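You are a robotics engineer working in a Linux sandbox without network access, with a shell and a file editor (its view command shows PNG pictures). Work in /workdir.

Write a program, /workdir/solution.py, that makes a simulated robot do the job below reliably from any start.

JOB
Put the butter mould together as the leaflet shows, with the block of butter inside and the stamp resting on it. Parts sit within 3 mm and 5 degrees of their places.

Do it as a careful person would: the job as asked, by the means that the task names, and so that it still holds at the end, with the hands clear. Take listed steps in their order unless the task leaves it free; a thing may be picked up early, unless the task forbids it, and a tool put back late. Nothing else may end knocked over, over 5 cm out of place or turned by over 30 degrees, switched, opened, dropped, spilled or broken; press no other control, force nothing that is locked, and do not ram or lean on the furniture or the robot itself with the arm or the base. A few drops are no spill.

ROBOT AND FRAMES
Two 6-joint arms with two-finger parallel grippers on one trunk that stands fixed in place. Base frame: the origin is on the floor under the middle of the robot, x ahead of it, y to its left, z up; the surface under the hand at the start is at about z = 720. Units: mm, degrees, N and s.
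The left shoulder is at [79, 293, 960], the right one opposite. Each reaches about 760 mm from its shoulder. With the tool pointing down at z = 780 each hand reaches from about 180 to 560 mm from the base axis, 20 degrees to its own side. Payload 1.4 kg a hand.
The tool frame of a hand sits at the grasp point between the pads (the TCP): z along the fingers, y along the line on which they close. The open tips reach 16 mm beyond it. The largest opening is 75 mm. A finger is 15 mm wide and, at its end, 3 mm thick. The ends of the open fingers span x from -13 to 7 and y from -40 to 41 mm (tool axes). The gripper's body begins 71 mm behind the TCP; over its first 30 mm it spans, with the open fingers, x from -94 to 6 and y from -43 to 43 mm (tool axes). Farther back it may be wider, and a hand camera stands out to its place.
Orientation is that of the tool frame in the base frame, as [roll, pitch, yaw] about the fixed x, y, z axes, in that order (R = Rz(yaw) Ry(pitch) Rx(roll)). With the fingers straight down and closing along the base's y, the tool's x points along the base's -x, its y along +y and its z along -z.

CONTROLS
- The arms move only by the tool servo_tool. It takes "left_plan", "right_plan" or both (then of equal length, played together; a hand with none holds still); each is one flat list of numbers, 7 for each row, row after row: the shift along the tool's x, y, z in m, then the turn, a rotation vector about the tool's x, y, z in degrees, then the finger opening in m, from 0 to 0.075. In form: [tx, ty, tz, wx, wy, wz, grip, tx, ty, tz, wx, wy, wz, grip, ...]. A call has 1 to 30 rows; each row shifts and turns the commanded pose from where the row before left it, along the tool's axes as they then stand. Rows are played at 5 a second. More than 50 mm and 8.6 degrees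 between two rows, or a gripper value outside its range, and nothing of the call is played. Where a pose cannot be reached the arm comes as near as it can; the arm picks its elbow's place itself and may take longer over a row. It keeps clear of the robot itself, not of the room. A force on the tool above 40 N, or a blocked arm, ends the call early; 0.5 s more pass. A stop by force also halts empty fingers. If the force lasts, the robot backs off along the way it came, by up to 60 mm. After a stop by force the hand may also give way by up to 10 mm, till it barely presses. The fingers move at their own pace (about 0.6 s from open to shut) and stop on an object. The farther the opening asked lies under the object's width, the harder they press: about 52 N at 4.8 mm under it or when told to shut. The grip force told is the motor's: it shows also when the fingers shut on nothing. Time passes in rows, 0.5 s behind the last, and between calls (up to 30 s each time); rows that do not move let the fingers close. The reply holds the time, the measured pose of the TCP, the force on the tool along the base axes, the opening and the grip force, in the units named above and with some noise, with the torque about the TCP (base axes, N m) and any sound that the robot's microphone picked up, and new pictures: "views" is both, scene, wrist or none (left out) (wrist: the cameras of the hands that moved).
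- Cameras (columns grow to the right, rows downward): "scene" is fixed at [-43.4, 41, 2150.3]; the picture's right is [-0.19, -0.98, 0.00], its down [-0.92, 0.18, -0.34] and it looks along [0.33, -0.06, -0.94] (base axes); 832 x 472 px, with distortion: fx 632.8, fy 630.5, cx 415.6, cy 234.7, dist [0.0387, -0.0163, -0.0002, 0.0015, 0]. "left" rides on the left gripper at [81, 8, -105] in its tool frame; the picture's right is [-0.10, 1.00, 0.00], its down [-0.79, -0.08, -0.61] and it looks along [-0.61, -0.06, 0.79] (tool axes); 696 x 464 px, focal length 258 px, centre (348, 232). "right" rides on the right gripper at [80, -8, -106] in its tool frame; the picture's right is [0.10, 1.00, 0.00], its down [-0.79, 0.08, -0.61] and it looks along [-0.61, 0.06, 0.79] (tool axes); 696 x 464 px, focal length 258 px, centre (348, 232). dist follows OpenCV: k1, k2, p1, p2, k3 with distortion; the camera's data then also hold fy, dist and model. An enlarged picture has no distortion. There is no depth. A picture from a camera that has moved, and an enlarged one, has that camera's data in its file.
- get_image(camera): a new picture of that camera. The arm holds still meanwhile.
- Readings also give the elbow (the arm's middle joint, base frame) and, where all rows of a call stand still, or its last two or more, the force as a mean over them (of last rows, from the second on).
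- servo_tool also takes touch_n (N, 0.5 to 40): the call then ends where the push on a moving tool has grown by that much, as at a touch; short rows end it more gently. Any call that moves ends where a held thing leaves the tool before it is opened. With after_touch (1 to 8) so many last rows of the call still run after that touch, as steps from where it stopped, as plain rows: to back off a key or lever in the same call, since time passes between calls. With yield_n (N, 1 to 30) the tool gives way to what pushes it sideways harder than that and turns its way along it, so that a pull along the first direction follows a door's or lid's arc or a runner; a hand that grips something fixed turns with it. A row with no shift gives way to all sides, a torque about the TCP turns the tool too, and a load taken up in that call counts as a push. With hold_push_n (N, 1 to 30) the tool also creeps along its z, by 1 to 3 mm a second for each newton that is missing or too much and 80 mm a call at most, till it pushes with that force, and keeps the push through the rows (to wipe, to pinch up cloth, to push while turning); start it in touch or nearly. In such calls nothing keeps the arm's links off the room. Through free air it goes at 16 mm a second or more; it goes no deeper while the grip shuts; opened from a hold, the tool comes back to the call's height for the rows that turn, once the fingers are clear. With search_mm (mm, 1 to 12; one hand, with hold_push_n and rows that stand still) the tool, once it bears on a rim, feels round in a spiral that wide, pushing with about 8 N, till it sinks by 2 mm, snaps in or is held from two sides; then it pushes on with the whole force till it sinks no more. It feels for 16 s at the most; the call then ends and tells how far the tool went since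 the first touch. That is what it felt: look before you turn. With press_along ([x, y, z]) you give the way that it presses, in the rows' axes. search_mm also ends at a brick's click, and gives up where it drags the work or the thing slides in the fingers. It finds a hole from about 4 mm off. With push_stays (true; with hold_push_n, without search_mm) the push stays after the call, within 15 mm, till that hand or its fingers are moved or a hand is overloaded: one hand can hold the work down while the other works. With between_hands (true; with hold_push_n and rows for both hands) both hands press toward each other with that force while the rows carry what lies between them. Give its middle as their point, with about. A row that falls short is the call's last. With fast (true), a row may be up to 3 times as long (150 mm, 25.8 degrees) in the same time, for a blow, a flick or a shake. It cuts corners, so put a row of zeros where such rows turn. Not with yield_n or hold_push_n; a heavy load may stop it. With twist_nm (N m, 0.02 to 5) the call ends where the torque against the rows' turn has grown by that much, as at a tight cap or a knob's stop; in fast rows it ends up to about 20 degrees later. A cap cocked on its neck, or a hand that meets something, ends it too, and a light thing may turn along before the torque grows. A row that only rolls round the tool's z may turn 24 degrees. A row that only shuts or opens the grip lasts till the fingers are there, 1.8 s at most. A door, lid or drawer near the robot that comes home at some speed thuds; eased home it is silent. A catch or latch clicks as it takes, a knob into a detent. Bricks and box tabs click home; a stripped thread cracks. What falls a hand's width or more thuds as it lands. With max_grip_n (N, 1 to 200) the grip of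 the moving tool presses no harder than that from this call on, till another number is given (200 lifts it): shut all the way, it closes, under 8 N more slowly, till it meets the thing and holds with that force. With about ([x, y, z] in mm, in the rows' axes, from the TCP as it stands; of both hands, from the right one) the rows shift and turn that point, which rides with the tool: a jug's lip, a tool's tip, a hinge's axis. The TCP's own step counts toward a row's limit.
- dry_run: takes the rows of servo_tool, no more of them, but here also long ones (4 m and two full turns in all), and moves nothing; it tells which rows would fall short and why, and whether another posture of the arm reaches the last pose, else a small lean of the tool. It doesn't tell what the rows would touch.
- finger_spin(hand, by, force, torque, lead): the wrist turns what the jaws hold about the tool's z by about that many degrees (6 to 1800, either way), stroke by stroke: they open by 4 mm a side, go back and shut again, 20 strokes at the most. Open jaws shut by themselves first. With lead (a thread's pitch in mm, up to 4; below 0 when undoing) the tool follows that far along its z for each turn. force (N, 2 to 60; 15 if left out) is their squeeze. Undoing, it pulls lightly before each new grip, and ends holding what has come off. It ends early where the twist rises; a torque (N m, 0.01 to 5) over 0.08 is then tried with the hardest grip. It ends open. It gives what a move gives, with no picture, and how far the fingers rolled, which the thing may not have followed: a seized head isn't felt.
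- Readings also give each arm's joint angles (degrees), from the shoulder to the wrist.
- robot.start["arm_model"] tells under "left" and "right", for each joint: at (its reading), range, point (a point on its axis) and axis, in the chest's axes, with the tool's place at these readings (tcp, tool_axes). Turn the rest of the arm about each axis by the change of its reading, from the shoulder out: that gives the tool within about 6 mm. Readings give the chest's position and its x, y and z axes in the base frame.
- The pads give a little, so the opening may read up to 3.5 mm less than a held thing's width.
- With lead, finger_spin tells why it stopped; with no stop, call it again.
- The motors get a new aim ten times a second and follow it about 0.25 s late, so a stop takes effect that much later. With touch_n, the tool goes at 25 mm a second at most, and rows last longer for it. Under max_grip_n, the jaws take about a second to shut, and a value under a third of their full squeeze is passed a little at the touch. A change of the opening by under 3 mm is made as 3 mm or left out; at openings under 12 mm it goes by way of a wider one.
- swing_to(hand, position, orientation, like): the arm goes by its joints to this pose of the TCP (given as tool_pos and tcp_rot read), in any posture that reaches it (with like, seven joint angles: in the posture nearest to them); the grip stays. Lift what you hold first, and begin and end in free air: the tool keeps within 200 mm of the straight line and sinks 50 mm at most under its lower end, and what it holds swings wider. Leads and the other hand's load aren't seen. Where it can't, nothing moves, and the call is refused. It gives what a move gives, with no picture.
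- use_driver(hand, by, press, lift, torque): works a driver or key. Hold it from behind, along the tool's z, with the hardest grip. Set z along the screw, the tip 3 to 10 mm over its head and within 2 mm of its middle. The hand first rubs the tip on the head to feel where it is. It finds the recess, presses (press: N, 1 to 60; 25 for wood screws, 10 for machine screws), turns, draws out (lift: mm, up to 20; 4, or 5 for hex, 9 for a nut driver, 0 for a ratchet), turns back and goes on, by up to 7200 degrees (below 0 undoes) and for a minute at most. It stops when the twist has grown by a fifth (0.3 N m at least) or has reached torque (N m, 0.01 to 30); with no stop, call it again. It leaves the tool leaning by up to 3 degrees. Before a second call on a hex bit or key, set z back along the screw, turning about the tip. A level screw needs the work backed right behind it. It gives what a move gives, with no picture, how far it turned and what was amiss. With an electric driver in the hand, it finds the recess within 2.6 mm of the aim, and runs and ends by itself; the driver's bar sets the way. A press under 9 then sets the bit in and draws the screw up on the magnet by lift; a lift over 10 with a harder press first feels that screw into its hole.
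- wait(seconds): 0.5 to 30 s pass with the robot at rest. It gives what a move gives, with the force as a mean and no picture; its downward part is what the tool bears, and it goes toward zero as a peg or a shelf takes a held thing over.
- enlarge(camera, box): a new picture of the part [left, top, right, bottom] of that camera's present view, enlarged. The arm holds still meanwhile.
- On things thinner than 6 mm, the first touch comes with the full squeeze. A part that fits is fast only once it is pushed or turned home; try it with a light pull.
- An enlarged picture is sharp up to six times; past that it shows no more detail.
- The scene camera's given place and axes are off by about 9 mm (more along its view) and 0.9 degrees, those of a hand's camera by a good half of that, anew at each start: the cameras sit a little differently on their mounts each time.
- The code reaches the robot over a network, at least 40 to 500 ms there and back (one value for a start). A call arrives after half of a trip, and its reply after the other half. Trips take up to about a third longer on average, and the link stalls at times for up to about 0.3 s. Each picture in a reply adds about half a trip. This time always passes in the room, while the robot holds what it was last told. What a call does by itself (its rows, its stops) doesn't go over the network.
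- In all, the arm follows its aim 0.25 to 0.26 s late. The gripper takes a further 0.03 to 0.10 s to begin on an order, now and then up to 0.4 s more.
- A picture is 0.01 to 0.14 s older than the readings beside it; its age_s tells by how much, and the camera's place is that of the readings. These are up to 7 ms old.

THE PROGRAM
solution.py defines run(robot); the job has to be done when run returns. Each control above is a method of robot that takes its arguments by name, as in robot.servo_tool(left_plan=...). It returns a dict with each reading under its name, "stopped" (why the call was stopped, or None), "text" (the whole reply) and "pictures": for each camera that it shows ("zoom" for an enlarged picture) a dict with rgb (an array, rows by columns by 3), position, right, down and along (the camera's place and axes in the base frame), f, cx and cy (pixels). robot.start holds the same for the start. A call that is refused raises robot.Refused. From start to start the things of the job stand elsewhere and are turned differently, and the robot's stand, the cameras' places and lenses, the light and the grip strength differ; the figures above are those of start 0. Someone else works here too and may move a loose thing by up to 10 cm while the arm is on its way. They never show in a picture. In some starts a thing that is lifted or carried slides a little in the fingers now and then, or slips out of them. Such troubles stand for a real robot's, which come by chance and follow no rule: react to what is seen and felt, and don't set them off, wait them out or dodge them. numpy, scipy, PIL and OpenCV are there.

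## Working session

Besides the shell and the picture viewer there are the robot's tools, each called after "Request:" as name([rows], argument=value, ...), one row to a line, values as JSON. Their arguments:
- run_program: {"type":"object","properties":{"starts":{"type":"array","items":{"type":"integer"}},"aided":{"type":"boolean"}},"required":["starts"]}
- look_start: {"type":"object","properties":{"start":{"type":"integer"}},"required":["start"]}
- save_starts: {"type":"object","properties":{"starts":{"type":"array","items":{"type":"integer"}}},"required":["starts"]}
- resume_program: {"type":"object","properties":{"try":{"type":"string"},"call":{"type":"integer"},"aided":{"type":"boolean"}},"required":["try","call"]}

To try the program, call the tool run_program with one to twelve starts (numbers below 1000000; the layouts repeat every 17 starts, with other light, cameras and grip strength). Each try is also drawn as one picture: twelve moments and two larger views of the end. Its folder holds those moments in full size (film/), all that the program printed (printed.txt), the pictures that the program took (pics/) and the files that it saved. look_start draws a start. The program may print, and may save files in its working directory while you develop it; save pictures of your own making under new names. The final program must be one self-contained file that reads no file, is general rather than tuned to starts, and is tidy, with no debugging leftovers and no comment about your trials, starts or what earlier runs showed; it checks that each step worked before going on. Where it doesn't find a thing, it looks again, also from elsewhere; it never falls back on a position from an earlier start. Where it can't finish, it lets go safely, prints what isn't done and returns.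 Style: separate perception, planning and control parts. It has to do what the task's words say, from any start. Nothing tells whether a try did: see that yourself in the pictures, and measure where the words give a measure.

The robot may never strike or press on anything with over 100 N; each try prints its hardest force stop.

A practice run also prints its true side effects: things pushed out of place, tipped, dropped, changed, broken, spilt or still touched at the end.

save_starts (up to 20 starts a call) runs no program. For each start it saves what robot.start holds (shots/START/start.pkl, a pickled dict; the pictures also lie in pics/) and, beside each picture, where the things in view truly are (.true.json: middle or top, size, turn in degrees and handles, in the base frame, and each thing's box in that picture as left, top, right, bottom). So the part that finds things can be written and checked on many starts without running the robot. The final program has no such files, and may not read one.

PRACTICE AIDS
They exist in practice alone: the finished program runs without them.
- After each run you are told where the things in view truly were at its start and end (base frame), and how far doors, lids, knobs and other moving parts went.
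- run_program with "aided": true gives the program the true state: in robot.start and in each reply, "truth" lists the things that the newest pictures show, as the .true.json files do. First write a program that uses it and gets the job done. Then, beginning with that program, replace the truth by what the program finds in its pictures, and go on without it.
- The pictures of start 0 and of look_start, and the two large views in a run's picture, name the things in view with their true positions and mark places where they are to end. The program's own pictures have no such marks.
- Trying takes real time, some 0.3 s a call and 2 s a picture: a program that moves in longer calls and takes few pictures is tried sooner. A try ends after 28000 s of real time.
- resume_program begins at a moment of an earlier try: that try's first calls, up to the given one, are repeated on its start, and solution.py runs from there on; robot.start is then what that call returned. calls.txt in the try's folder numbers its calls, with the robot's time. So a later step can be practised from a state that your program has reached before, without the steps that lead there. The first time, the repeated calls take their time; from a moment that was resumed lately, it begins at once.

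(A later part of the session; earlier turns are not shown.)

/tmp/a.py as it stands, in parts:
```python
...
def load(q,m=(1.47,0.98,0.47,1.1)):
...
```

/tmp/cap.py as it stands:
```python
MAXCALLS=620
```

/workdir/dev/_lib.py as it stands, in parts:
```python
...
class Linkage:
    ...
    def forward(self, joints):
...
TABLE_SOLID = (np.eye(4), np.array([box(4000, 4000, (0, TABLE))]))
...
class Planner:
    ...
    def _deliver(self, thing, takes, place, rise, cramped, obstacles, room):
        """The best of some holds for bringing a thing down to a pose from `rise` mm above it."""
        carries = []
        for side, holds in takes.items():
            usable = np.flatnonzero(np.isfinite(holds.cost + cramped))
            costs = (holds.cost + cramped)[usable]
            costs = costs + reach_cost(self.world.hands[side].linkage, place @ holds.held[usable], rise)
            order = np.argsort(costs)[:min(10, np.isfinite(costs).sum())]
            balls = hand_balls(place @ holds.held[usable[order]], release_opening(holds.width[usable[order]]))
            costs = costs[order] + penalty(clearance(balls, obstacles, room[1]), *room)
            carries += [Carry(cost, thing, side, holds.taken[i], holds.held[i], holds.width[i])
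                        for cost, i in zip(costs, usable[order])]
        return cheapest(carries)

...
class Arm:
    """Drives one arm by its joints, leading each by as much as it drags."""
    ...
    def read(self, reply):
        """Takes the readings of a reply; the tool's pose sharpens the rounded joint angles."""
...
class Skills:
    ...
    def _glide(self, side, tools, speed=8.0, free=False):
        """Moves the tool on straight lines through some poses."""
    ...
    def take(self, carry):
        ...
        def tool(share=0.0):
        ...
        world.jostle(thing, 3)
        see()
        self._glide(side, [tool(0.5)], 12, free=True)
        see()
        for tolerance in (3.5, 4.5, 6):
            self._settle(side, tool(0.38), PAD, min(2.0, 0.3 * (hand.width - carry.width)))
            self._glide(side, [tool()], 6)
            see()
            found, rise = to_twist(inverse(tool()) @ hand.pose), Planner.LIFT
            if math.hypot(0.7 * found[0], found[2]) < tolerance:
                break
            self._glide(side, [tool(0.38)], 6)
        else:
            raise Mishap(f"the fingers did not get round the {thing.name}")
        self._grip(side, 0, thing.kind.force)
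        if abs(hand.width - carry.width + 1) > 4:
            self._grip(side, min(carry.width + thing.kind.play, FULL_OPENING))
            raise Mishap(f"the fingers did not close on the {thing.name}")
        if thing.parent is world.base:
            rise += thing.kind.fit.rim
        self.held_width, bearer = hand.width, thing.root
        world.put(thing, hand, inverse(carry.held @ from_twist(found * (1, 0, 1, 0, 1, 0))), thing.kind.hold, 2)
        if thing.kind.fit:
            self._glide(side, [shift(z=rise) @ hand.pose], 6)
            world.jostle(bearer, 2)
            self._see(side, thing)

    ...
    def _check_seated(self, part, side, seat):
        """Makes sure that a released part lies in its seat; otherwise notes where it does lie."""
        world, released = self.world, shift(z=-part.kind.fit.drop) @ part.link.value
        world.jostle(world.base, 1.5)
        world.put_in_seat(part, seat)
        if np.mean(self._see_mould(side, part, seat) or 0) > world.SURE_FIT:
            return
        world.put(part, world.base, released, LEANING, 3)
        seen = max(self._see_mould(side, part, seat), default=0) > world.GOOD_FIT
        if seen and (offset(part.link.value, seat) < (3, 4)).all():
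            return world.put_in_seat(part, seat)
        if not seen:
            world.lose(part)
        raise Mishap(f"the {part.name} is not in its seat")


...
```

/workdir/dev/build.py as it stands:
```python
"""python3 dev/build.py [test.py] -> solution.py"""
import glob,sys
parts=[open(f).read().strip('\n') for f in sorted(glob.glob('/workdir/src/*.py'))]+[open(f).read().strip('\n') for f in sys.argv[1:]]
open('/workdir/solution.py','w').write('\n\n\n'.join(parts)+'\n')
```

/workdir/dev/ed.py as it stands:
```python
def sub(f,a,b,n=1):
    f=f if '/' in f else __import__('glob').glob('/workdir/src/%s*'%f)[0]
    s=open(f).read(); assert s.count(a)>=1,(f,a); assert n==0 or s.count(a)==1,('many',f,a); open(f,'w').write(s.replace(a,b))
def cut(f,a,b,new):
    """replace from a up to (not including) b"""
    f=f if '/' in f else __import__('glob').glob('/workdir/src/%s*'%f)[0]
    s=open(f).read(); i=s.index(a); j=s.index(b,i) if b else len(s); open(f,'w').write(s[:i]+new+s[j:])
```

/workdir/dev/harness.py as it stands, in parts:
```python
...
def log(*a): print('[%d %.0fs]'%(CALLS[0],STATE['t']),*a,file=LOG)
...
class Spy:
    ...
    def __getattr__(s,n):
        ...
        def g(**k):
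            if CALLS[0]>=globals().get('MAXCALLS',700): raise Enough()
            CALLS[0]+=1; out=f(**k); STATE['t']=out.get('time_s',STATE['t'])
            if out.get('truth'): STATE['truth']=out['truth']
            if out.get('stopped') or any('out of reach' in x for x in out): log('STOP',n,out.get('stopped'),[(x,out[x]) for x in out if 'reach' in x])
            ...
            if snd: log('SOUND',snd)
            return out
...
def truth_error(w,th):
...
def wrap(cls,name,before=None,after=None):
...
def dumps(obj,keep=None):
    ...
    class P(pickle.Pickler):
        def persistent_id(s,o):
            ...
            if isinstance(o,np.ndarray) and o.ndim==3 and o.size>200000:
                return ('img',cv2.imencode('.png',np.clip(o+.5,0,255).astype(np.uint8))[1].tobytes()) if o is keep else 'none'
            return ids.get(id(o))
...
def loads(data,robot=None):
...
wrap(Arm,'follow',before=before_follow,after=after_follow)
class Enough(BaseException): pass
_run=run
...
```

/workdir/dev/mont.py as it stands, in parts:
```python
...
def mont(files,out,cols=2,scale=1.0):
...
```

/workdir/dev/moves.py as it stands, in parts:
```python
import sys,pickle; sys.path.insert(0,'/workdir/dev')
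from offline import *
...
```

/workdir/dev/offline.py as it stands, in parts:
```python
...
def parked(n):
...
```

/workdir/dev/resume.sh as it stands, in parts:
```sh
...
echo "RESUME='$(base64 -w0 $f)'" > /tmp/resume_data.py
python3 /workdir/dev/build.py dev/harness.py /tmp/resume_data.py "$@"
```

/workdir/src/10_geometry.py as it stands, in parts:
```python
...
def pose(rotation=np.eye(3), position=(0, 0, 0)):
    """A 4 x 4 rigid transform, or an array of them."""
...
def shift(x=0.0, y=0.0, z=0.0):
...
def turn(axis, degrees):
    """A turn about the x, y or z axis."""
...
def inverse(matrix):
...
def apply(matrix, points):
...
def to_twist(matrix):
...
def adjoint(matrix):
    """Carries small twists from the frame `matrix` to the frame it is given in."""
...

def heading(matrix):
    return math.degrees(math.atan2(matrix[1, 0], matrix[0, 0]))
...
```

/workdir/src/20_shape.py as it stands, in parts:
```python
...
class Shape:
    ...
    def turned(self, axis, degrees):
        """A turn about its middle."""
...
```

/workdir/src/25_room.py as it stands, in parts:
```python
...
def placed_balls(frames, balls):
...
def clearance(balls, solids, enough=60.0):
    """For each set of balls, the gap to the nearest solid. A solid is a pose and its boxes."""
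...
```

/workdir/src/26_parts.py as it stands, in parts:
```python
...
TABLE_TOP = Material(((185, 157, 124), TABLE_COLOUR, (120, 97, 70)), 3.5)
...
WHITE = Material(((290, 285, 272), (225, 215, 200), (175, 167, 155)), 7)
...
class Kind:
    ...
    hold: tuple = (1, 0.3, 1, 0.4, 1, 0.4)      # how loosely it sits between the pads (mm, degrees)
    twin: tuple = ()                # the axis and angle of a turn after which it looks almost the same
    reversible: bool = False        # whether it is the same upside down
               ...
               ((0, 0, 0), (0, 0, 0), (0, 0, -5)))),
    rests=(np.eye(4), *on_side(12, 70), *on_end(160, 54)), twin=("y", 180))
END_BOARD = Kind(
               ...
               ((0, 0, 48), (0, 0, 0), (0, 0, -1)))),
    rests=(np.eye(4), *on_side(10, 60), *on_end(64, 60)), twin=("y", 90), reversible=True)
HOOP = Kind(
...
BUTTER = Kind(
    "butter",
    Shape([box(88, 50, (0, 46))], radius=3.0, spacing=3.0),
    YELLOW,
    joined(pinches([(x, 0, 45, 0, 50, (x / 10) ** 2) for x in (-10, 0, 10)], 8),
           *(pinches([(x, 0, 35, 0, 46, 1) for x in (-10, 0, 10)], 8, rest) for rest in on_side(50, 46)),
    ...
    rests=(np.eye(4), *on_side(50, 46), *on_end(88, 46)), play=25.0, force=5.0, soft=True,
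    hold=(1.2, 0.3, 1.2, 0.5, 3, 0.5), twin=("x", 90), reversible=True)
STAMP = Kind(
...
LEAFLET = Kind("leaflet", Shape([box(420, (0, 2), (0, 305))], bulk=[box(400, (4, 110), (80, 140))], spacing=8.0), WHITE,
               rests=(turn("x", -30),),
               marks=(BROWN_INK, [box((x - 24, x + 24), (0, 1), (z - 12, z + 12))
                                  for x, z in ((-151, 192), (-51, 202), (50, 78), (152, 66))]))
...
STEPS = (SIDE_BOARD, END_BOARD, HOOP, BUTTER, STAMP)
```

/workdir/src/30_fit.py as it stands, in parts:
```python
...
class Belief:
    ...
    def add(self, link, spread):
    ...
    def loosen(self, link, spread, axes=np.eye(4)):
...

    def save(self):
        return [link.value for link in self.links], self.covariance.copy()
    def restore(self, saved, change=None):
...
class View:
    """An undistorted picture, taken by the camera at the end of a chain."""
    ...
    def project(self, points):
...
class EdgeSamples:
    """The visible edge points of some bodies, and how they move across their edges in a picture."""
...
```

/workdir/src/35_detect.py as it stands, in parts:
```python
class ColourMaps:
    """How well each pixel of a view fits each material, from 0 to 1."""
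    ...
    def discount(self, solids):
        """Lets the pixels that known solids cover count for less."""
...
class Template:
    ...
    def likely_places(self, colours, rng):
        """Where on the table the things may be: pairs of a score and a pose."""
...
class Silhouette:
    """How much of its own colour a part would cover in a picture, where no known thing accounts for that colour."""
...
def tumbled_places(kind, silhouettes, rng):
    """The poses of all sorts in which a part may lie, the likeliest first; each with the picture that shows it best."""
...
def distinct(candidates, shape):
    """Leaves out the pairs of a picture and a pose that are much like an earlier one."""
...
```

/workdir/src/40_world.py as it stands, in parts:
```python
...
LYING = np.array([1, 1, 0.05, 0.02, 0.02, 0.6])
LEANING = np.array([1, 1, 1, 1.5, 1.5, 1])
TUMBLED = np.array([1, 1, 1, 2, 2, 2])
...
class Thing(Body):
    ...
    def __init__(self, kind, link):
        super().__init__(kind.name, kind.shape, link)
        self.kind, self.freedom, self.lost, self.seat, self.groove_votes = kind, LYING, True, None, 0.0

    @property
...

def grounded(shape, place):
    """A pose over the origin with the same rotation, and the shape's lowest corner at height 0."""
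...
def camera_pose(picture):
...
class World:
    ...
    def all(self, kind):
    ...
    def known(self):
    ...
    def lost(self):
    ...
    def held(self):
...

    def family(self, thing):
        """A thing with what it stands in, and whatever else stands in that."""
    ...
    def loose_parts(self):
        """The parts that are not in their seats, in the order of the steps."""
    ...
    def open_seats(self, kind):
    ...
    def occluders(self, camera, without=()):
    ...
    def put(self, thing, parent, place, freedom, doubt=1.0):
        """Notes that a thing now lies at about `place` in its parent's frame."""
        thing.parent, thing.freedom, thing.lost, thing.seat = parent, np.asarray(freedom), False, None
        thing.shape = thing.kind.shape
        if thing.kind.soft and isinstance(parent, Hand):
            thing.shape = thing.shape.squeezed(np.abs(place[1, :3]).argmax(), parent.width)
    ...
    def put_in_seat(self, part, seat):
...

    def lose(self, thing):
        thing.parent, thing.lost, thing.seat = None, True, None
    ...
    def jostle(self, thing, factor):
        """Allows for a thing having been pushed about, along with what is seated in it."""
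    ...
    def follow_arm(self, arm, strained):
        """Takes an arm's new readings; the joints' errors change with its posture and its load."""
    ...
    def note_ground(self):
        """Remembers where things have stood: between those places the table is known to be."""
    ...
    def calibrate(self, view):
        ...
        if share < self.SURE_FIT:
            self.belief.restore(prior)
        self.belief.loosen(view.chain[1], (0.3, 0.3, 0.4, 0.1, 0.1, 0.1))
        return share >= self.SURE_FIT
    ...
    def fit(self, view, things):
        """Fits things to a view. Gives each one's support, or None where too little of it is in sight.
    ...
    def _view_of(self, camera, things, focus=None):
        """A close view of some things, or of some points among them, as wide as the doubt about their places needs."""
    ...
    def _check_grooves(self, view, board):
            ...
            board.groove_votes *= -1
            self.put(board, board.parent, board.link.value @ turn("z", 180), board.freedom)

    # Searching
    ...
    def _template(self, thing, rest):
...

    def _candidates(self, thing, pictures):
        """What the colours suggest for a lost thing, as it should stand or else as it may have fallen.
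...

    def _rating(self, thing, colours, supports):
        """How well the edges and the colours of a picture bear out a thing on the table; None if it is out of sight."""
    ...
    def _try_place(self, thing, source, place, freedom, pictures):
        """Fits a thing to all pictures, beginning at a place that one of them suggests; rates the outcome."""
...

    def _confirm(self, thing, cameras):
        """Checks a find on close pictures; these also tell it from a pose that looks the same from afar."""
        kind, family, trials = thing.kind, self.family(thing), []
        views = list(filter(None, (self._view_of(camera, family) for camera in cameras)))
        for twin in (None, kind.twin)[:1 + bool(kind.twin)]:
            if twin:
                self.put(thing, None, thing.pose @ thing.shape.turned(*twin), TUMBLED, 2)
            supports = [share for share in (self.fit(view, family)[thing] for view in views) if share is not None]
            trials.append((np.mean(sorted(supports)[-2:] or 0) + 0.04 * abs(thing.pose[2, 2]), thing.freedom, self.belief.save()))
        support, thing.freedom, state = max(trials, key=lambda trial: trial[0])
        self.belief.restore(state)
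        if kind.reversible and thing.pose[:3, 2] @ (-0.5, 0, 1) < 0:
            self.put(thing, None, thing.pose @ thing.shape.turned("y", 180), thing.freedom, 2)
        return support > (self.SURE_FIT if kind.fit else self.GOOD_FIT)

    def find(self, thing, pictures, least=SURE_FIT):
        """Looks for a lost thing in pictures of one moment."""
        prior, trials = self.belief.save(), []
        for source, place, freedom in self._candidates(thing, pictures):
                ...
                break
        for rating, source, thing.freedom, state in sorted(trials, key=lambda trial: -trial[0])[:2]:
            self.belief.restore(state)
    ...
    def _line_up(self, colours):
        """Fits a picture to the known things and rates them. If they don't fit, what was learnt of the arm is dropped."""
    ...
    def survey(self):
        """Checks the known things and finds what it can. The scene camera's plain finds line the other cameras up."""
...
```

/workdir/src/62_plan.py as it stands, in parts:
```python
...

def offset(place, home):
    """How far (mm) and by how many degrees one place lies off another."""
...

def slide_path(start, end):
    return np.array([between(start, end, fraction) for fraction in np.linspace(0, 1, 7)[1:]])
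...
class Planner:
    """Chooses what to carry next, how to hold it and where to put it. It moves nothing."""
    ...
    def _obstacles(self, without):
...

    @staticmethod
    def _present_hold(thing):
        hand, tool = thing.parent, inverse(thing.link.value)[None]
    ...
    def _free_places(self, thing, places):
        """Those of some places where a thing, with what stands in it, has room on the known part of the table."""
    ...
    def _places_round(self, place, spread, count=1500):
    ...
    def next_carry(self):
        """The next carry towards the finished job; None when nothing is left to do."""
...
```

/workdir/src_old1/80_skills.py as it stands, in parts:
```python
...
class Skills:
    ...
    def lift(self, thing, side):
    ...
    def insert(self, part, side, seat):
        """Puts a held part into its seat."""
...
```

```bash
cd /workdir && grep -h -B3 "left the tool" runs/01[4-8]*/log.txt | grep -v look | cut -c1-140 | head -12; cat > /tmp/e.py <<'EOF'
import sys; sys.path.insert(0,'dev')
from ed import *
sub('40',"""            trials.append((np.mean(sorted(supports)[-2:] or 0) + 0.04 * abs(thing.pose[2, 2]), thing.freedom, self.belief.save()))
        support, thing.freedom, state = max(trials, key=lambda trial: trial[0])
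""","""            upright = abs(thing.pose[2, 2]) * (0.03 if thing.handled else 0.4)
            trials.append((np.mean(sorted(supports)[-2:] or 0), upright, thing.freedom, self.belief.save()))
        support, _, thing.freedom, state = max(trials, key=lambda trial: trial[0] + trial[1])
""")
sub('40',"""        self.kind, self.freedom, self.lost, self.seat, self.groove_votes = kind, LYING, True, None, 0.0
""","""        self.kind, self.freedom, self.seat, self.groove_votes = kind, LYING, None, 0.0
        self.lost, self.handled = True, False
""")
sub('40',"""        thing.shape = thing.kind.shape
""","""        thing.shape, thing.handled = thing.kind.shape, thing.handled or isinstance(parent, Hand)
""")
sub('40',"return support > (self.SURE_FIT if kind.fit else self.GOOD_FIT)","return support > (self.SURE_FIT if thing.handled else self.GOOD_FIT)")
sub('dev/harness.py',"class Enough(",'''def before_find(self,thing,pictures,*a):
    STATE['trials']=[]
    if thing.handled and len(pictures)>1 and STATE.setdefault('finds',0)<14:
        STATE['finds']+=1; open('find_%03d.pkl'%CALLS[0],'wb').write(dumps((self,thing,[p.view for p in pictures],STATE['truth']),[p.view.image for p in pictures]))
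wrap(World,'find',before=before_find,after=lambda s,r,th,*a:th.handled and log('     ratings',' '.join(STATE['trials'])))
wrap(World,'_try_place',after=lambda s,r,th,src,pl,fr,p:STATE['trials'].append('%s%s%.0f'%('T' if fr[3]==2 else '',src.view.camera[0],100*r)))
class Enough(''')
sub('dev/harness.py',"if o is keep else 'none'","if any(o is k for k in (keep if isinstance(keep,list) else [keep])) else 'none'")
sub('dev/harness.py',"            if out.get('truth'): STATE['truth']=out['truth']","            if out.get('truth'): new={t['name'] for t in out['truth']}; STATE['truth']=list(out['truth'])+[t for t in STATE['truth'] if t['name'] not in new]")
EOF
python3 /tmp/e.py; cat > dev/drops.py <<'EOF'
# Practice only: opens the fingers during some carries, to exercise the recovery.
DROP={'rng':None,'done':set(),'arm':False}
def before_travel(s,side,goal):
    part=s.world.held()
    if DROP['rng'] is None: DROP['rng']=np.random.default_rng(int(abs(s.world.robot.start['pictures']['scene']['position'][0])*10)+globals().get('DROPSEED',0))
    if part is not None and part.kind.fit and part.parent.name==side and id(part) not in DROP['done']:
        DROP['done'].add(id(part))
        if DROP['rng'].random()<DROPS.get(part.name,0): DROP['arm']=True
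wrap(Skills,'travel',before=before_travel)
_play=Arm._play
def play(s,aims,**k):
    if not DROP['arm'] or len(aims)<8: return _play(s,aims,**k)
    DROP['arm']=False; n=int(DROP['rng'].integers(4,len(aims))); log('TEST DROP at row',n,'of',len(aims))
    _play(s,aims[:n]); s.opening=min(s.width+9,75); _play(s,(aims[n:n+2]+aims[-1:])[:2]); s.opening=0; _play(s,[s.aim]*8)
    return True
Arm._play=play
EOF
cat > dev/t_find.py <<'EOF'
"""t_find.py find_NNN.pkl ...: replays a search offline."""
import sys,os; sys.path.insert(0,'/workdir/dev'); os.chdir('/workdir')
files=[os.path.abspath(f) for f in sys.argv[1:]]
import glob
src='\n\n'.join(open(f).read() for f in sorted(glob.glob('/workdir/src/*.py'))+['dev/harness.py'])
os.makedirs('/tmp/off',exist_ok=True); os.chdir('/tmp/off'); exec(compile(src,'all','exec'))
from mont import mont
tiles=[]
def tile(w,view,th,text):
    im=np.clip(view.image,0,255).astype(np.uint8)[...,::-1]; c=view.project(apply(th.pose,th.shape.middle)); r=max(30,130*view.focal[0]/apply(inverse(view.pose)@th.pose,th.shape.middle)[2]); k=130/r
    im=cv2.warpAffine(im,np.array([[k,0,130-k*c[0]],[0,k,130-k*c[1]]]),(260,260),flags=cv2.INTER_CUBIC)
    for u in EdgeSamples(w.belief,view,[th],w.occluders(view.camera)).pixel: cv2.circle(im,tuple(np.int32(((u-c)*k+130)*16)),10,(255,255,0),-1,cv2.LINE_AA,4)
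    cv2.putText(im,text,(4,14),0,0.45,(255,255,255),1); return im
for f in files:
    w,th,views,STATE['truth']=loads(open(f,'rb').read()); t=time.time()
    pics=[ColourMaps(v,w.occluders(v.camera)) for v in views]; prior=w.belief.save(); T=[]; STATE['trials']=[]
    for source,place,fr in w._candidates(th,pics):
        r=w._try_place(th,source,place,fr,pics); T.append((r,STATE['trials'][-1]+truth_error(w,th),w.belief.save())); w.belief.restore(prior)
    T.sort(key=lambda t:-t[0]); name=f.split('start')[-1].replace('/find','').replace('.pkl','')
    print(name,th.name,' '.join(t[1] for t in T[:4]),'%.0fs'%(time.time()-t),flush=True)
    if T: w.belief.restore(T[0][2]); tiles+=[tile(w,v,th,name+' '+T[0][1]) for v in views]
mont(tiles,'/tmp/m.jpg',6)
EOF
cat dev/mont.py | head -12; printf 'MAXCALLS=520\nDROPS={"side board":0.5,"end board":0.5,"hoop":0.8,"butter":0.8,"stamp":1}\nJob.MOST_REPEATS=1\n' > /tmp/cap.py; python3 dev/build.py dev/harness.py dev/drops.py /tmp/cap.py && cd /tmp && python3 -c "import sys; sys.path.insert(0,'/workdir'); import solution"
```

```text
[259 455s]  taken, width 11.1 in hand [-0.1 -1.  -1.  -0.3 -0.2  0.1]
[259 455s]  > deliver
[260 458s] STOP servo_tool stopped in row 5 (right hand): the held thing left the tool; the commanded pose is now the measured one []
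--
[281 491s]  taken, width 11.1 in hand [-0.1 -3.6 -2.8 -0.9 -0.   0.3]
[281 491s]  > deliver
[282 494s] STOP servo_tool stopped in row 5 (right hand): the held thing left the tool; the commanded pose is now the measured one []
--
[337 588s]  taken, width 47.8 in hand [-1.6  0.3 -0.8  0.2  0.1 -0.2]
[337 588s]  > deliver
[339 597s] STOP servo_tool stopped in row 2 (right hand): the held thing left the tool; the commanded pose is now the measured one []
--
import cv2, numpy as np, sys
def mont(files,out,cols=2,scale=1.0):
    ims=[cv2.imread(f) if isinstance(f,str) else f for f in files]
    ims=[cv2.resize(i,None,fx=scale,fy=scale,interpolation=cv2.INTER_AREA if scale<1 else cv2.INTER_CUBIC) for i in ims]
    h=max(i.shape[0] for i in ims); w=max(i.shape[1] for i in ims)
    rows=(len(ims)+cols-1)//cols
    M=np.zeros((rows*h,cols*w,3),np.uint8)
    for k,i in enumerate(ims):
        M[(k//cols)*h:(k//cols)*h+i.shape[0],(k%cols)*w:(k%cols)*w+i.shape[1]]=i
    cv2.imwrite(out,M)
if __name__=="__main__":
    import os; os.path.exists(sys.argv[1]) and os.remove(sys.argv[1])
```

```bash
cd /workdir && cat > /tmp/mk.py <<'EOF'
import sys,os,glob,json; os.chdir('/workdir')
src='\n\n'.join(open(f).read() for f in sorted(glob.glob('/workdir/src/*.py'))+['dev/harness.py'])
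os.makedirs('/tmp/off',exist_ok=True); os.chdir('/tmp/off'); exec(compile(src,'all','exec'))
R='/workdir/runs/022_start9/'; start=pickle.load(open('/workdir/shots/9/start.pkl','rb'))
class F: pass
F.start=start
for n in (65,70,76,82,124):
    job,_,_=loads(open(R+'state_045.pkl','rb').read()); w=job.world
    for t in w.things: t.handled=t.lost
    views=[]
    for i,c in enumerate(('scene','left','right')):
        p=json.load(open(R+'pics/%03d_%s.json'%(n+i,c))); p['rgb']=cv2.imread(R+'pics/%03d_%s.png'%(n+i,c))[...,::-1]
        if c!='scene':
            a=Arm(F,c); mount=inverse(a.linkage.forward(a.joints))@camera_pose(start['pictures'][c]); a.joints=a.linkage.inverse(camera_pose(p)@inverse(mount)); a.width=w.hands[c].width; w.follow_arm(a,False)
        views.append(View(c,p,w.cameras[c].chain))
    for v in views: w._line_up(ColourMaps(v,w.occluders(v.camera)))
    open('/tmp/start9_%d.pkl'%n,'wb').write(dumps((w,w.lost()[0],views,[dict(name='grooved side board',centre=[422,102,750])]),[v.image for v in views]))
EOF
python3 /tmp/mk.py && python3 dev/t_find.py /tmp/start9_*.pkl
```

```text
9_124 side board Ts61(11,-5,0) r60(-150,436,5) r57(-140,457,5) Ts57(34,-9,-1) 8s
9_65 side board Tr72(11,-5,0) Tr66(7,-4,-1) Tl64(22,-5,-1) Tr56(3,-40,-7) 7s
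9_70 side board Tl72(11,-5,1) r47(-26,422,5) r47(6,419,5) r45(-48,404,5) 6s
9_76 side board Tr72(11,-4,0) Tr71(11,-5,0) Tr71(11,-5,0) s61(-271,-715,5) 7s
9_82 side board Tl75(11,-5,0) Tl66(17,-6,0) r63(-27,406,5) r63(-25,404,5) 6s
```

View /tmp/m.jpg

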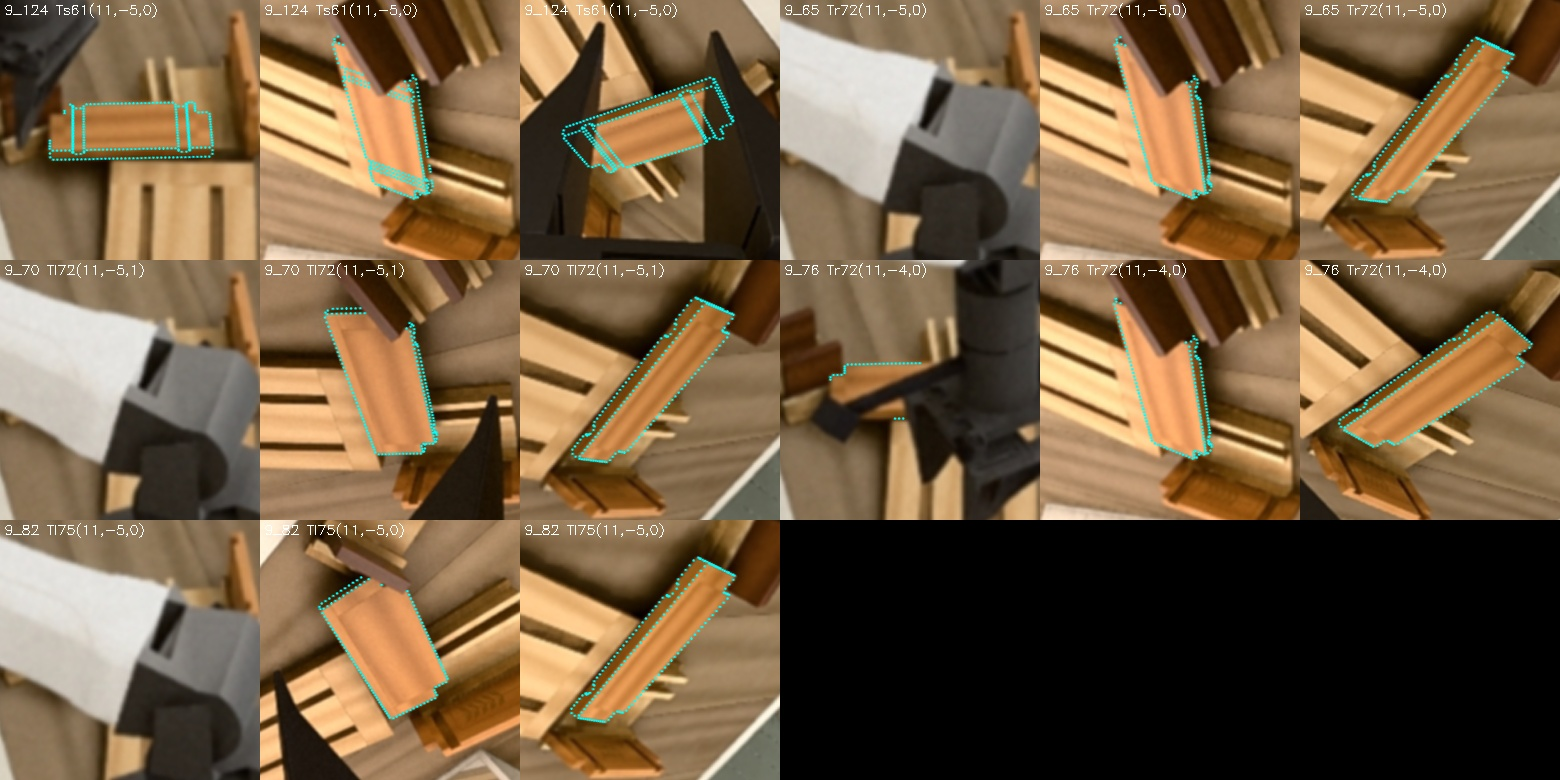

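```bash
cd /workdir && cat > /tmp/e.py <<'EOF'
import sys; sys.path.insert(0,'dev')
from ed import *
sub('26',"    twin: tuple = ()                # the axis and angle of a turn after which it looks almost the same","    twins: tuple = ()               # the axes and angles of turns after which it looks almost the same")
sub('26','twin=("y", 180))','twins=(("x", 180), ("y", 180), ("z", 180)))')
sub('26','twin=("y", 90)','twins=(("y", 90),)')
sub('26','twin=("x", 90)','twins=(("x", 90),)')
cut('40',"    def _candidates(","    def _rating(",'''    def _standing_places(self, thing, pictures):
        rest = thing.kind.rests[0]
        template, ranked = self._template(thing, rest), []
        for colours in pictures:
            colours.discount(self.occluders(colours.view.camera))
            ranked += [(score, (colours, place @ rest)) for score, place in template.likely_places(colours, self.rng)]
        return [candidate for score, candidate in sorted(ranked, key=lambda pair: -pair[0]) if score > 0.5]

    def _tumbled_places(self, part, pictures):
        layers = [([TABLE_SOLID], TABLE_TOP)] + [([one.solid], one.kind.material) for one in self.known() if one is not part]
        silhouettes = [Silhouette(colours, layers + [(self.occluders(colours.view.camera, self.things), WHITE)])
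                       for colours in pictures]
        return tumbled_places(part.kind, silhouettes, self.rng)

    def _candidates(self, thing, pictures):
        """What the colours suggest for a lost thing: the picture, a pose, and the thing's freedom there."""
        if not thing.handled:
            for source, place in distinct(self._standing_places(thing, pictures), thing.shape)[:6]:
                yield source, place, LEANING if thing.kind in (BUTTER, LEAFLET) else LYING
        if thing.kind.fit and len(pictures) > 1:
            for source, place in distinct(self._tumbled_places(thing, pictures), thing.shape)[:8]:
                yield source, place, TUMBLED

''')
sub('40',"thing.handled or isinstance(parent, Hand)","thing.handled or bool(thing.kind.fit) and isinstance(parent, Hand)")
cut('40',"    def _confirm(","    def find(",'''    def _confirm(self, thing, cameras):
        """Rates a find on close pictures; these also tell it from the poses that look the same from afar."""
        family, found, trials = self.family(thing), self.belief.save(), []
        views = list(filter(None, (self._view_of(camera, family) for camera in cameras)))
        for twin in (None, *thing.kind.twins):
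            if twin:
                self.belief.restore(found)
                self.turn_over(thing, *twin)
            supports = [share for share in (self.fit(view, family)[thing] for view in views) if share is not None]
            upright = abs(thing.pose[2, 2]) * (0.03 if thing.handled else 0.4)
            trials.append((np.mean(sorted(supports)[-2:] or 0), upright, self.belief.save()))
        support, _, state = max(trials, key=lambda trial: trial[0] + trial[1])
        self.belief.restore(state)
        if thing.kind.reversible and thing.pose[:3, 2] @ (-0.5, 0, 1) < 0:
            self.turn_over(thing, "y", 180)
        return support

''')
cut('40',"        for rating, source, thing.freedom, state in","        self.belief.restore(prior)\n        self.lose",'''        least, least_close = (self.GOOD_FIT, self.CLEAR_FIT) if thing.handled else (least, self.GOOD_FIT)
        for rating, source, thing.freedom, state in sorted(trials, key=lambda trial: -trial[0])[:2]:
            self.belief.restore(state)
            cameras = [colours.view.camera for colours in pictures if thing.kind.fit or colours is source]
            if rating > least and self._confirm(thing, cameras) > least_close:
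                self._note_if_seated(thing)
                return True
''')
sub('40',"""    def lose(self, thing):""",'''    def _note_if_seated(self, thing):
        """Allows for a part that has fallen, or was left, in a seat."""
        for index in self.open_seats(thing.kind) if thing.handled and not self.base.lost else ():
            for seat in thing.kind.fit.seats[index]:
                if is_seated(inverse(self.base.pose) @ thing.pose, seat):
                    self.put_in_seat(thing, seat)

    def turn_over(self, thing, axis, degrees):
        """Turns a thing's model about its middle; all that is known of its place is kept."""
        self.belief.attach(thing.link, thing.shape.turned(axis, degrees))
        self.loosen(thing, 1)

    def lose(self, thing):''')
sub('40',"""            self.put(board, board.parent, board.link.value @ turn("z", 180), board.freedom)
""","""            self.turn_over(board, "z", 180)
            board.seat = None
""")
sub('30',"""    def save(self):""",'''    def attach(self, link, change):
        """Moves a link's end by an exact transform."""
        carry = np.eye(len(self.covariance))
        carry[link.slots, link.slots] = adjoint(inverse(change))
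        link.value, self.covariance = link.value @ change, carry @ self.covariance @ carry.T

    def save(self):''')
s=open('src/62_plan.py').read(); i=s.index('def offset('); j=s.index('def slide_path'); off=s[i:j]
open('src/62_plan.py','w').write(s[:i]+s[j:])
sub('10',"def heading(",off+"def heading(")
sub('40',"def grounded(",'''def is_seated(place, seat):
    return (offset(place, seat) < (3, 4)).all()


def grounded(''')
sub('80',"(offset(part.link.value, seat) < (3, 4)).all()","is_seated(part.link.value, seat)")
# lift until clear
sub('80',"found, rise = to_twist(inverse(tool()) @ hand.pose), Planner.LIFT","found = to_twist(inverse(tool()) @ hand.pose)")
sub('80',"""        if thing.parent is world.base:
            rise += thing.kind.fit.rim
        self.held_width, bearer = hand.width, thing.root
""","""        self.held_width, bearers = hand.width, {one.root for one in world.touching(thing)}
""")
sub('80',"""            self._glide(side, [shift(z=rise) @ hand.pose], 6)
            world.jostle(bearer, 2)
""","""            self._glide(side, [shift(z=self.planner.lift(thing)) @ hand.pose], 6)
            for bearer in bearers:
                world.jostle(bearer, 2)
""")
sub('40',"""    def family(self""",'''    def touching(self, thing):
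        balls = placed_balls(thing.pose, thing.shape.balls)
        return [one for one in self.known() if one is not thing and clearance(balls, [one.solid]) < 6]

    def family(self''')
sub('62',"""    @staticmethod
    def _present_hold""",'''    def lift(self, part):
        """How far a part has to rise to be clear of whatever it lies in."""
        rises = self.LIFT + np.arange(0, 70, 5)
        balls = placed_balls(shift(z=rises) @ part.pose, part.shape.balls)
        above = clearance(balls, self._obstacles([part]), 6.0)
        return rises[above.argmax()]

    @staticmethod
    def _present_hold''')
EOF
python3 /tmp/e.py; cat > dev/t_fallen.py <<'EOF'
from offline import *
rng=np.random.default_rng(int(sys.argv[1]))
def describe(c):
    if c.thing is None: return 'NO WAY'
    s='%s%s %.0f'%('' if c.thing.kind.fit else c.thing.name,c.side[0],c.cost)
    return s+(' SEAT' if c.place is None else '(%s)'%'xyz'[np.abs(c.place[2,:3]).argmax()])
for n in map(int,sys.argv[1:]):
    R,arms,w,cal=parked(n); w.survey(); w.note_ground(); P=Planner(w); Planner._base_slide=lambda s:None
    for part in w.loose_parts():
        kind=part.kind; seat=kind.fit.seats[w.open_seats(kind)[0]][0]
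        if len(w.open_seats(kind))==1:
          for trial in range(2):
            rests=kind.rests[1:3] or kind.rests
            places=P._places_round(shift(450,150 if kind in STEPS[:2] else -200),(60,80,180),400)@rests[rng.integers(len(rests))]
            pl=P._free_places(part,places)
            if not len(pl): continue
            w.put(part,None,pl[0],LYING); o=[]; t=time.time()
            if kind.reversible and part.pose[:3,2]@(-0.5,0,1)<0: w.turn_over(part,'y',180)
            for _ in range(6):
                c=P.next_carry(); o.append(describe(c))
                if c.place is None: break
                w.put(part,None,c.place,LYING)
            print(n,kind.name,pl[0][:2,3].round(),'%.0f'%heading(pl[0]),' > '.join(o),'%.0fs'%(time.time()-t),flush=True)
        w.put_in_seat(part,seat)
EOF
cd dev; export OMP_NUM_THREADS=1 OPENBLAS_NUM_THREADS=1; timeout 560 python3 t_fallen.py 17 20 > /tmp/a.txt 2>&1 & sleep 2; cd /workdir/dev; timeout 560 python3 t_fallen.py 24 26 > /tmp/b.txt 2>&1; wait; cat /tmp/a.txt /tmp/b.txt
```

```text
17 side board [554. 163.] -58 l 35(y) > l 35(x) > l 1(z) > l 0 SEAT 8s
17 side board [586. 152.] -22 l 34(x) > l 4(x) > l 1 SEAT 6s
17 end board [521. 141.] 57 l 32(y) > l 32(y) > l 7(z) > l 0 SEAT 10s
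17 end board [530. 155.] 38 l 6(z) > l 0 SEAT 2s
17 hoop [ 566. -353.] -70 r 4 SEAT 0s
17 hoop [ 559. -277.] -49 r 3 SEAT 0s
17 butter [ 427. -281.] -85 r 10(x) > r 8 SEAT 7s
17 butter [ 495. -245.] -40 r 18(x) > r 8 SEAT 4s
17 stamp [ 488. -157.] -55 r 39(y) > r 39(y) > r 39(y) > r 39(y) > r 39(y) > r 39(y) 14s
17 stamp [ 552. -167.] 90 r 39(y) > r 39(y) > r 39(y) > r 39(y) > r 39(y) > r 39(y) 14s
20 side board [621. 142.] 3 l 35(x) > l 1(z) > l 0 SEAT 13s
20 end board [484. 173.] 81 l 7(z) > l 0 SEAT 3s
20 end board [ 457. -107.] 8 l 11(x) > r 4 SEAT 5s
20 hoop [ 550. -289.] -106 r 4 SEAT 0s
20 hoop [ 592. -257.] -12 r 4 SEAT 0s
20 butter [ 502. -166.] -46 r 11(x) > r 8 SEAT 8s
20 butter [ 529. -267.] 134 r 17(x) > r 8 SEAT 6s
20 stamp [ 505. -126.] 154 NO WAY 1s
20 stamp [ 483. -333.] 136 NO WAY 1s
24 side board [463. 261.] 161 l 10(x) > l 4 SEAT 4s
24 end board [453. 212.] -146 l 7(z) > l 0 SEAT 2s
24 end board [439. 168.] -2 l 32(y) > l 32(y) > l 32(y) > l 32(y) > l 32(y) > l 7(z) 18s
24 hoop [ 671. -238.] -48 r 5 SEAT 0s
24 hoop [ 516. -291.] -107 r 4 SEAT 0s
24 butter [ 506. -156.] -177 r 31(y) > r 11(x) > r 8 SEAT 10s
24 butter [ 553. -127.] -176 r 31(y) > r 31(y) > r 10(x) > r 8 SEAT 15s
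24 stamp [ 553. -111.] 172 r 39(y) > r 39(y) > r 39(y) > r 39(y) > r 39(y) > r 39(y) 18s
24 stamp [ 527. -113.] -135 NO WAY 1s
26 side board [384.  29.] 170 l 6(x) > r 1 SEAT 12s
26 side board [419.  63.] -22 l 9(x) > r 1 SEAT 17s
26 end board [398.  38.] 12 l 11(x) > r 3 SEAT 6s
26 end board [365.  21.] 55 l 7(z) > r 1 SEAT 24s
26 hoop [369. -51.] -108 r 4 SEAT 0s
26 hoop [389.  -5.] -59 r 4 SEAT 0s
26 butter [ 386. -203.] -39 r 10(x) > r 8 SEAT 13s
26 butter [ 599. -316.] -68 r 32(y) > r 11(x) > r 8 SEAT 17s
26 stamp [ 362. -206.] 134 r 40(y) > l 39(y) > l 39(y) > l 39(y) > l 39(y) > l 39(y) 17s
26 stamp [ 528. -297.] 169 r 39(y) > r 39(y) > r 39(y) > r 39(y) > r 39(y) > r 39(y) 16s
```

```bash
cd /workdir && cat > /tmp/e.py <<'EOF'
import sys; sys.path.insert(0,'dev')
from ed import *
sub('62',"""            usable = np.flatnonzero(np.isfinite(holds.cost + cramped))
""","""            steep = (place @ holds.held)[:, 2, 2] < -0.45
            usable = np.flatnonzero(np.isfinite(holds.cost + cramped) & steep)
""")
sub('62',"[:min(10, np.isfinite(costs).sum())]","[:min(12, np.isfinite(costs).sum())]")
EOF
python3 /tmp/e.py; cd dev; export OMP_NUM_THREADS=1 OPENBLAS_NUM_THREADS=1; timeout 560 python3 t_fallen.py 17 20 > /tmp/a.txt 2>&1 & sleep 2; cd /workdir/dev; timeout 560 python3 t_fallen.py 24 26 > /tmp/b.txt 2>&1; wait; cat /tmp/a.txt /tmp/b.txt | grep -v hoop
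```

```text
17 side board [554. 163.] -58 l 35(y) > l 35(x) > l 1(z) > l 0 SEAT 7s
17 side board [586. 152.] -22 l 35(x) > l 4(x) > l 1 SEAT 5s
17 end board [521. 141.] 57 l 32(y) > l 32(y) > l 7(z) > l 0 SEAT 10s
17 end board [530. 155.] 38 l 6(z) > l 0 SEAT 2s
17 butter [ 427. -281.] -85 r 10(x) > r 8 SEAT 7s
17 butter [ 495. -245.] -40 r 18(x) > r 8 SEAT 4s
17 stamp [ 488. -157.] -55 r 39(y) > r 39(y) > r 39(y) > r 39(y) > r 39(y) > r 39(y) 15s
17 stamp [ 552. -167.] 90 r 39(y) > r 39(y) > r 39(y) > r 39(y) > r 39(y) > r 39(y) 15s
20 side board [621. 142.] 3 l 35(x) > l 1(z) > l 0 SEAT 11s
20 end board [484. 173.] 81 l 7(z) > l 0 SEAT 3s
20 end board [ 457. -107.] 8 l 11(x) > r 4 SEAT 6s
20 butter [ 502. -166.] -46 r 11(x) > r 8 SEAT 9s
20 butter [ 529. -267.] 134 r 17(x) > r 8 SEAT 6s
20 stamp [ 505. -126.] 154 NO WAY 1s
20 stamp [ 483. -333.] 136 NO WAY 1s
24 side board [463. 261.] 161 l 35(x) > l 2(z) > l 0 SEAT 5s
24 end board [501. 182.] -130 l 7(z) > l 0 SEAT 3s
24 end board [456. 220.] -162 l 8(z) > l 0 SEAT 3s
24 butter [ 504. -211.] 122 r 11(x) > l 8 SEAT 9s
24 butter [ 536. -217.] 32 r 31(y) > r 17(x) > r 8 SEAT 8s
24 stamp [ 618. -128.] 18 NO WAY 1s
24 stamp [ 538. -104.] -45 r 39(y) > r 39(y) > r 39(y) > r 39(y) > l 39(y) > r 39(y) 18s
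26 side board [384.  29.] 170 l 34(y) > l 34(y) > r 5(x) > r 1 SEAT 43s
26 side board [362.  25.] 6 l 11(x) > r 5 SEAT 14s
26 end board [406.  22.] 6 l 10(x) > r 4 SEAT 7s
26 end board [403.   9.] -101 l 7(z) > r 1 SEAT 22s
26 butter [ 297. -197.] 75 r 10(x) > r 8 SEAT 14s
26 butter [ 465. -307.] 75 r 11(x) > r 8 SEAT 9s
26 stamp [ 349. -232.] 12 l 39(y) > l 39(y) > l 39(y) > l 39(y) > l 39(y) > l 39(y) 18s
26 stamp [377. -26.] -90 NO WAY 1s
```

```bash
cd /workdir; ls; wc -l src/*.py; ls dev; ls runs | tail -30
```

```text
dev
log.txt
old
pics
runs
shots
solution.py
src
src_old1
src_old2
src_old3
start0
    10 src/00_head.py
   105 src/10_geometry.py
    78 src/20_shape.py
    57 src/22_linkage.py
    46 src/24_hand.py
    25 src/25_room.py
   195 src/26_parts.py
   275 src/30_fit.py
   178 src/35_detect.py
   429 src/40_world.py
    61 src/60_routes.py
   280 src/62_plan.py
   128 src/70_arm.py
   289 src/80_skills.py
   109 src/90_job.py
  2265 total
_lib.py
all_detect.sh
all_plan.sh
attempts.py
basic.py
brief.sh
build.py
colours.py
drops.py
ed.py
fingers.py
fingers2.py
harness.py
kb.py
kin.py
kp.py
lay.png
lay.py
laydraw.py
layouts.py
m1.png
m2.png
meas1.py
measure.py
mont.py
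moves.py
offline.py
resume.sh
span.sh
t8.py
t_cal.py
t_cand.py
t_detect.py
t_fallen.py
t_find.py
t_ins.py
t_leaf.py
t_leaf2.py
t_plan.py
t_prec.py
t_prec2.py
t_prec3.py
t_survey.py
truth.py
x_fric.py
x_joint.py
x_stiff.py
013_start29
013_start30
013_start31
013_start32
013_start33
014_start1
015_start0
015_start2
015_start3
015_start5
015_start6
015_start9
016_start2
017_start2
018_start2
019_start0
020_start2
021_start0
021_start17
021_start34
021_start51
021_start68
022_start0
022_start10
022_start2
022_start3
022_start4
022_start7
022_start8
022_start9
```

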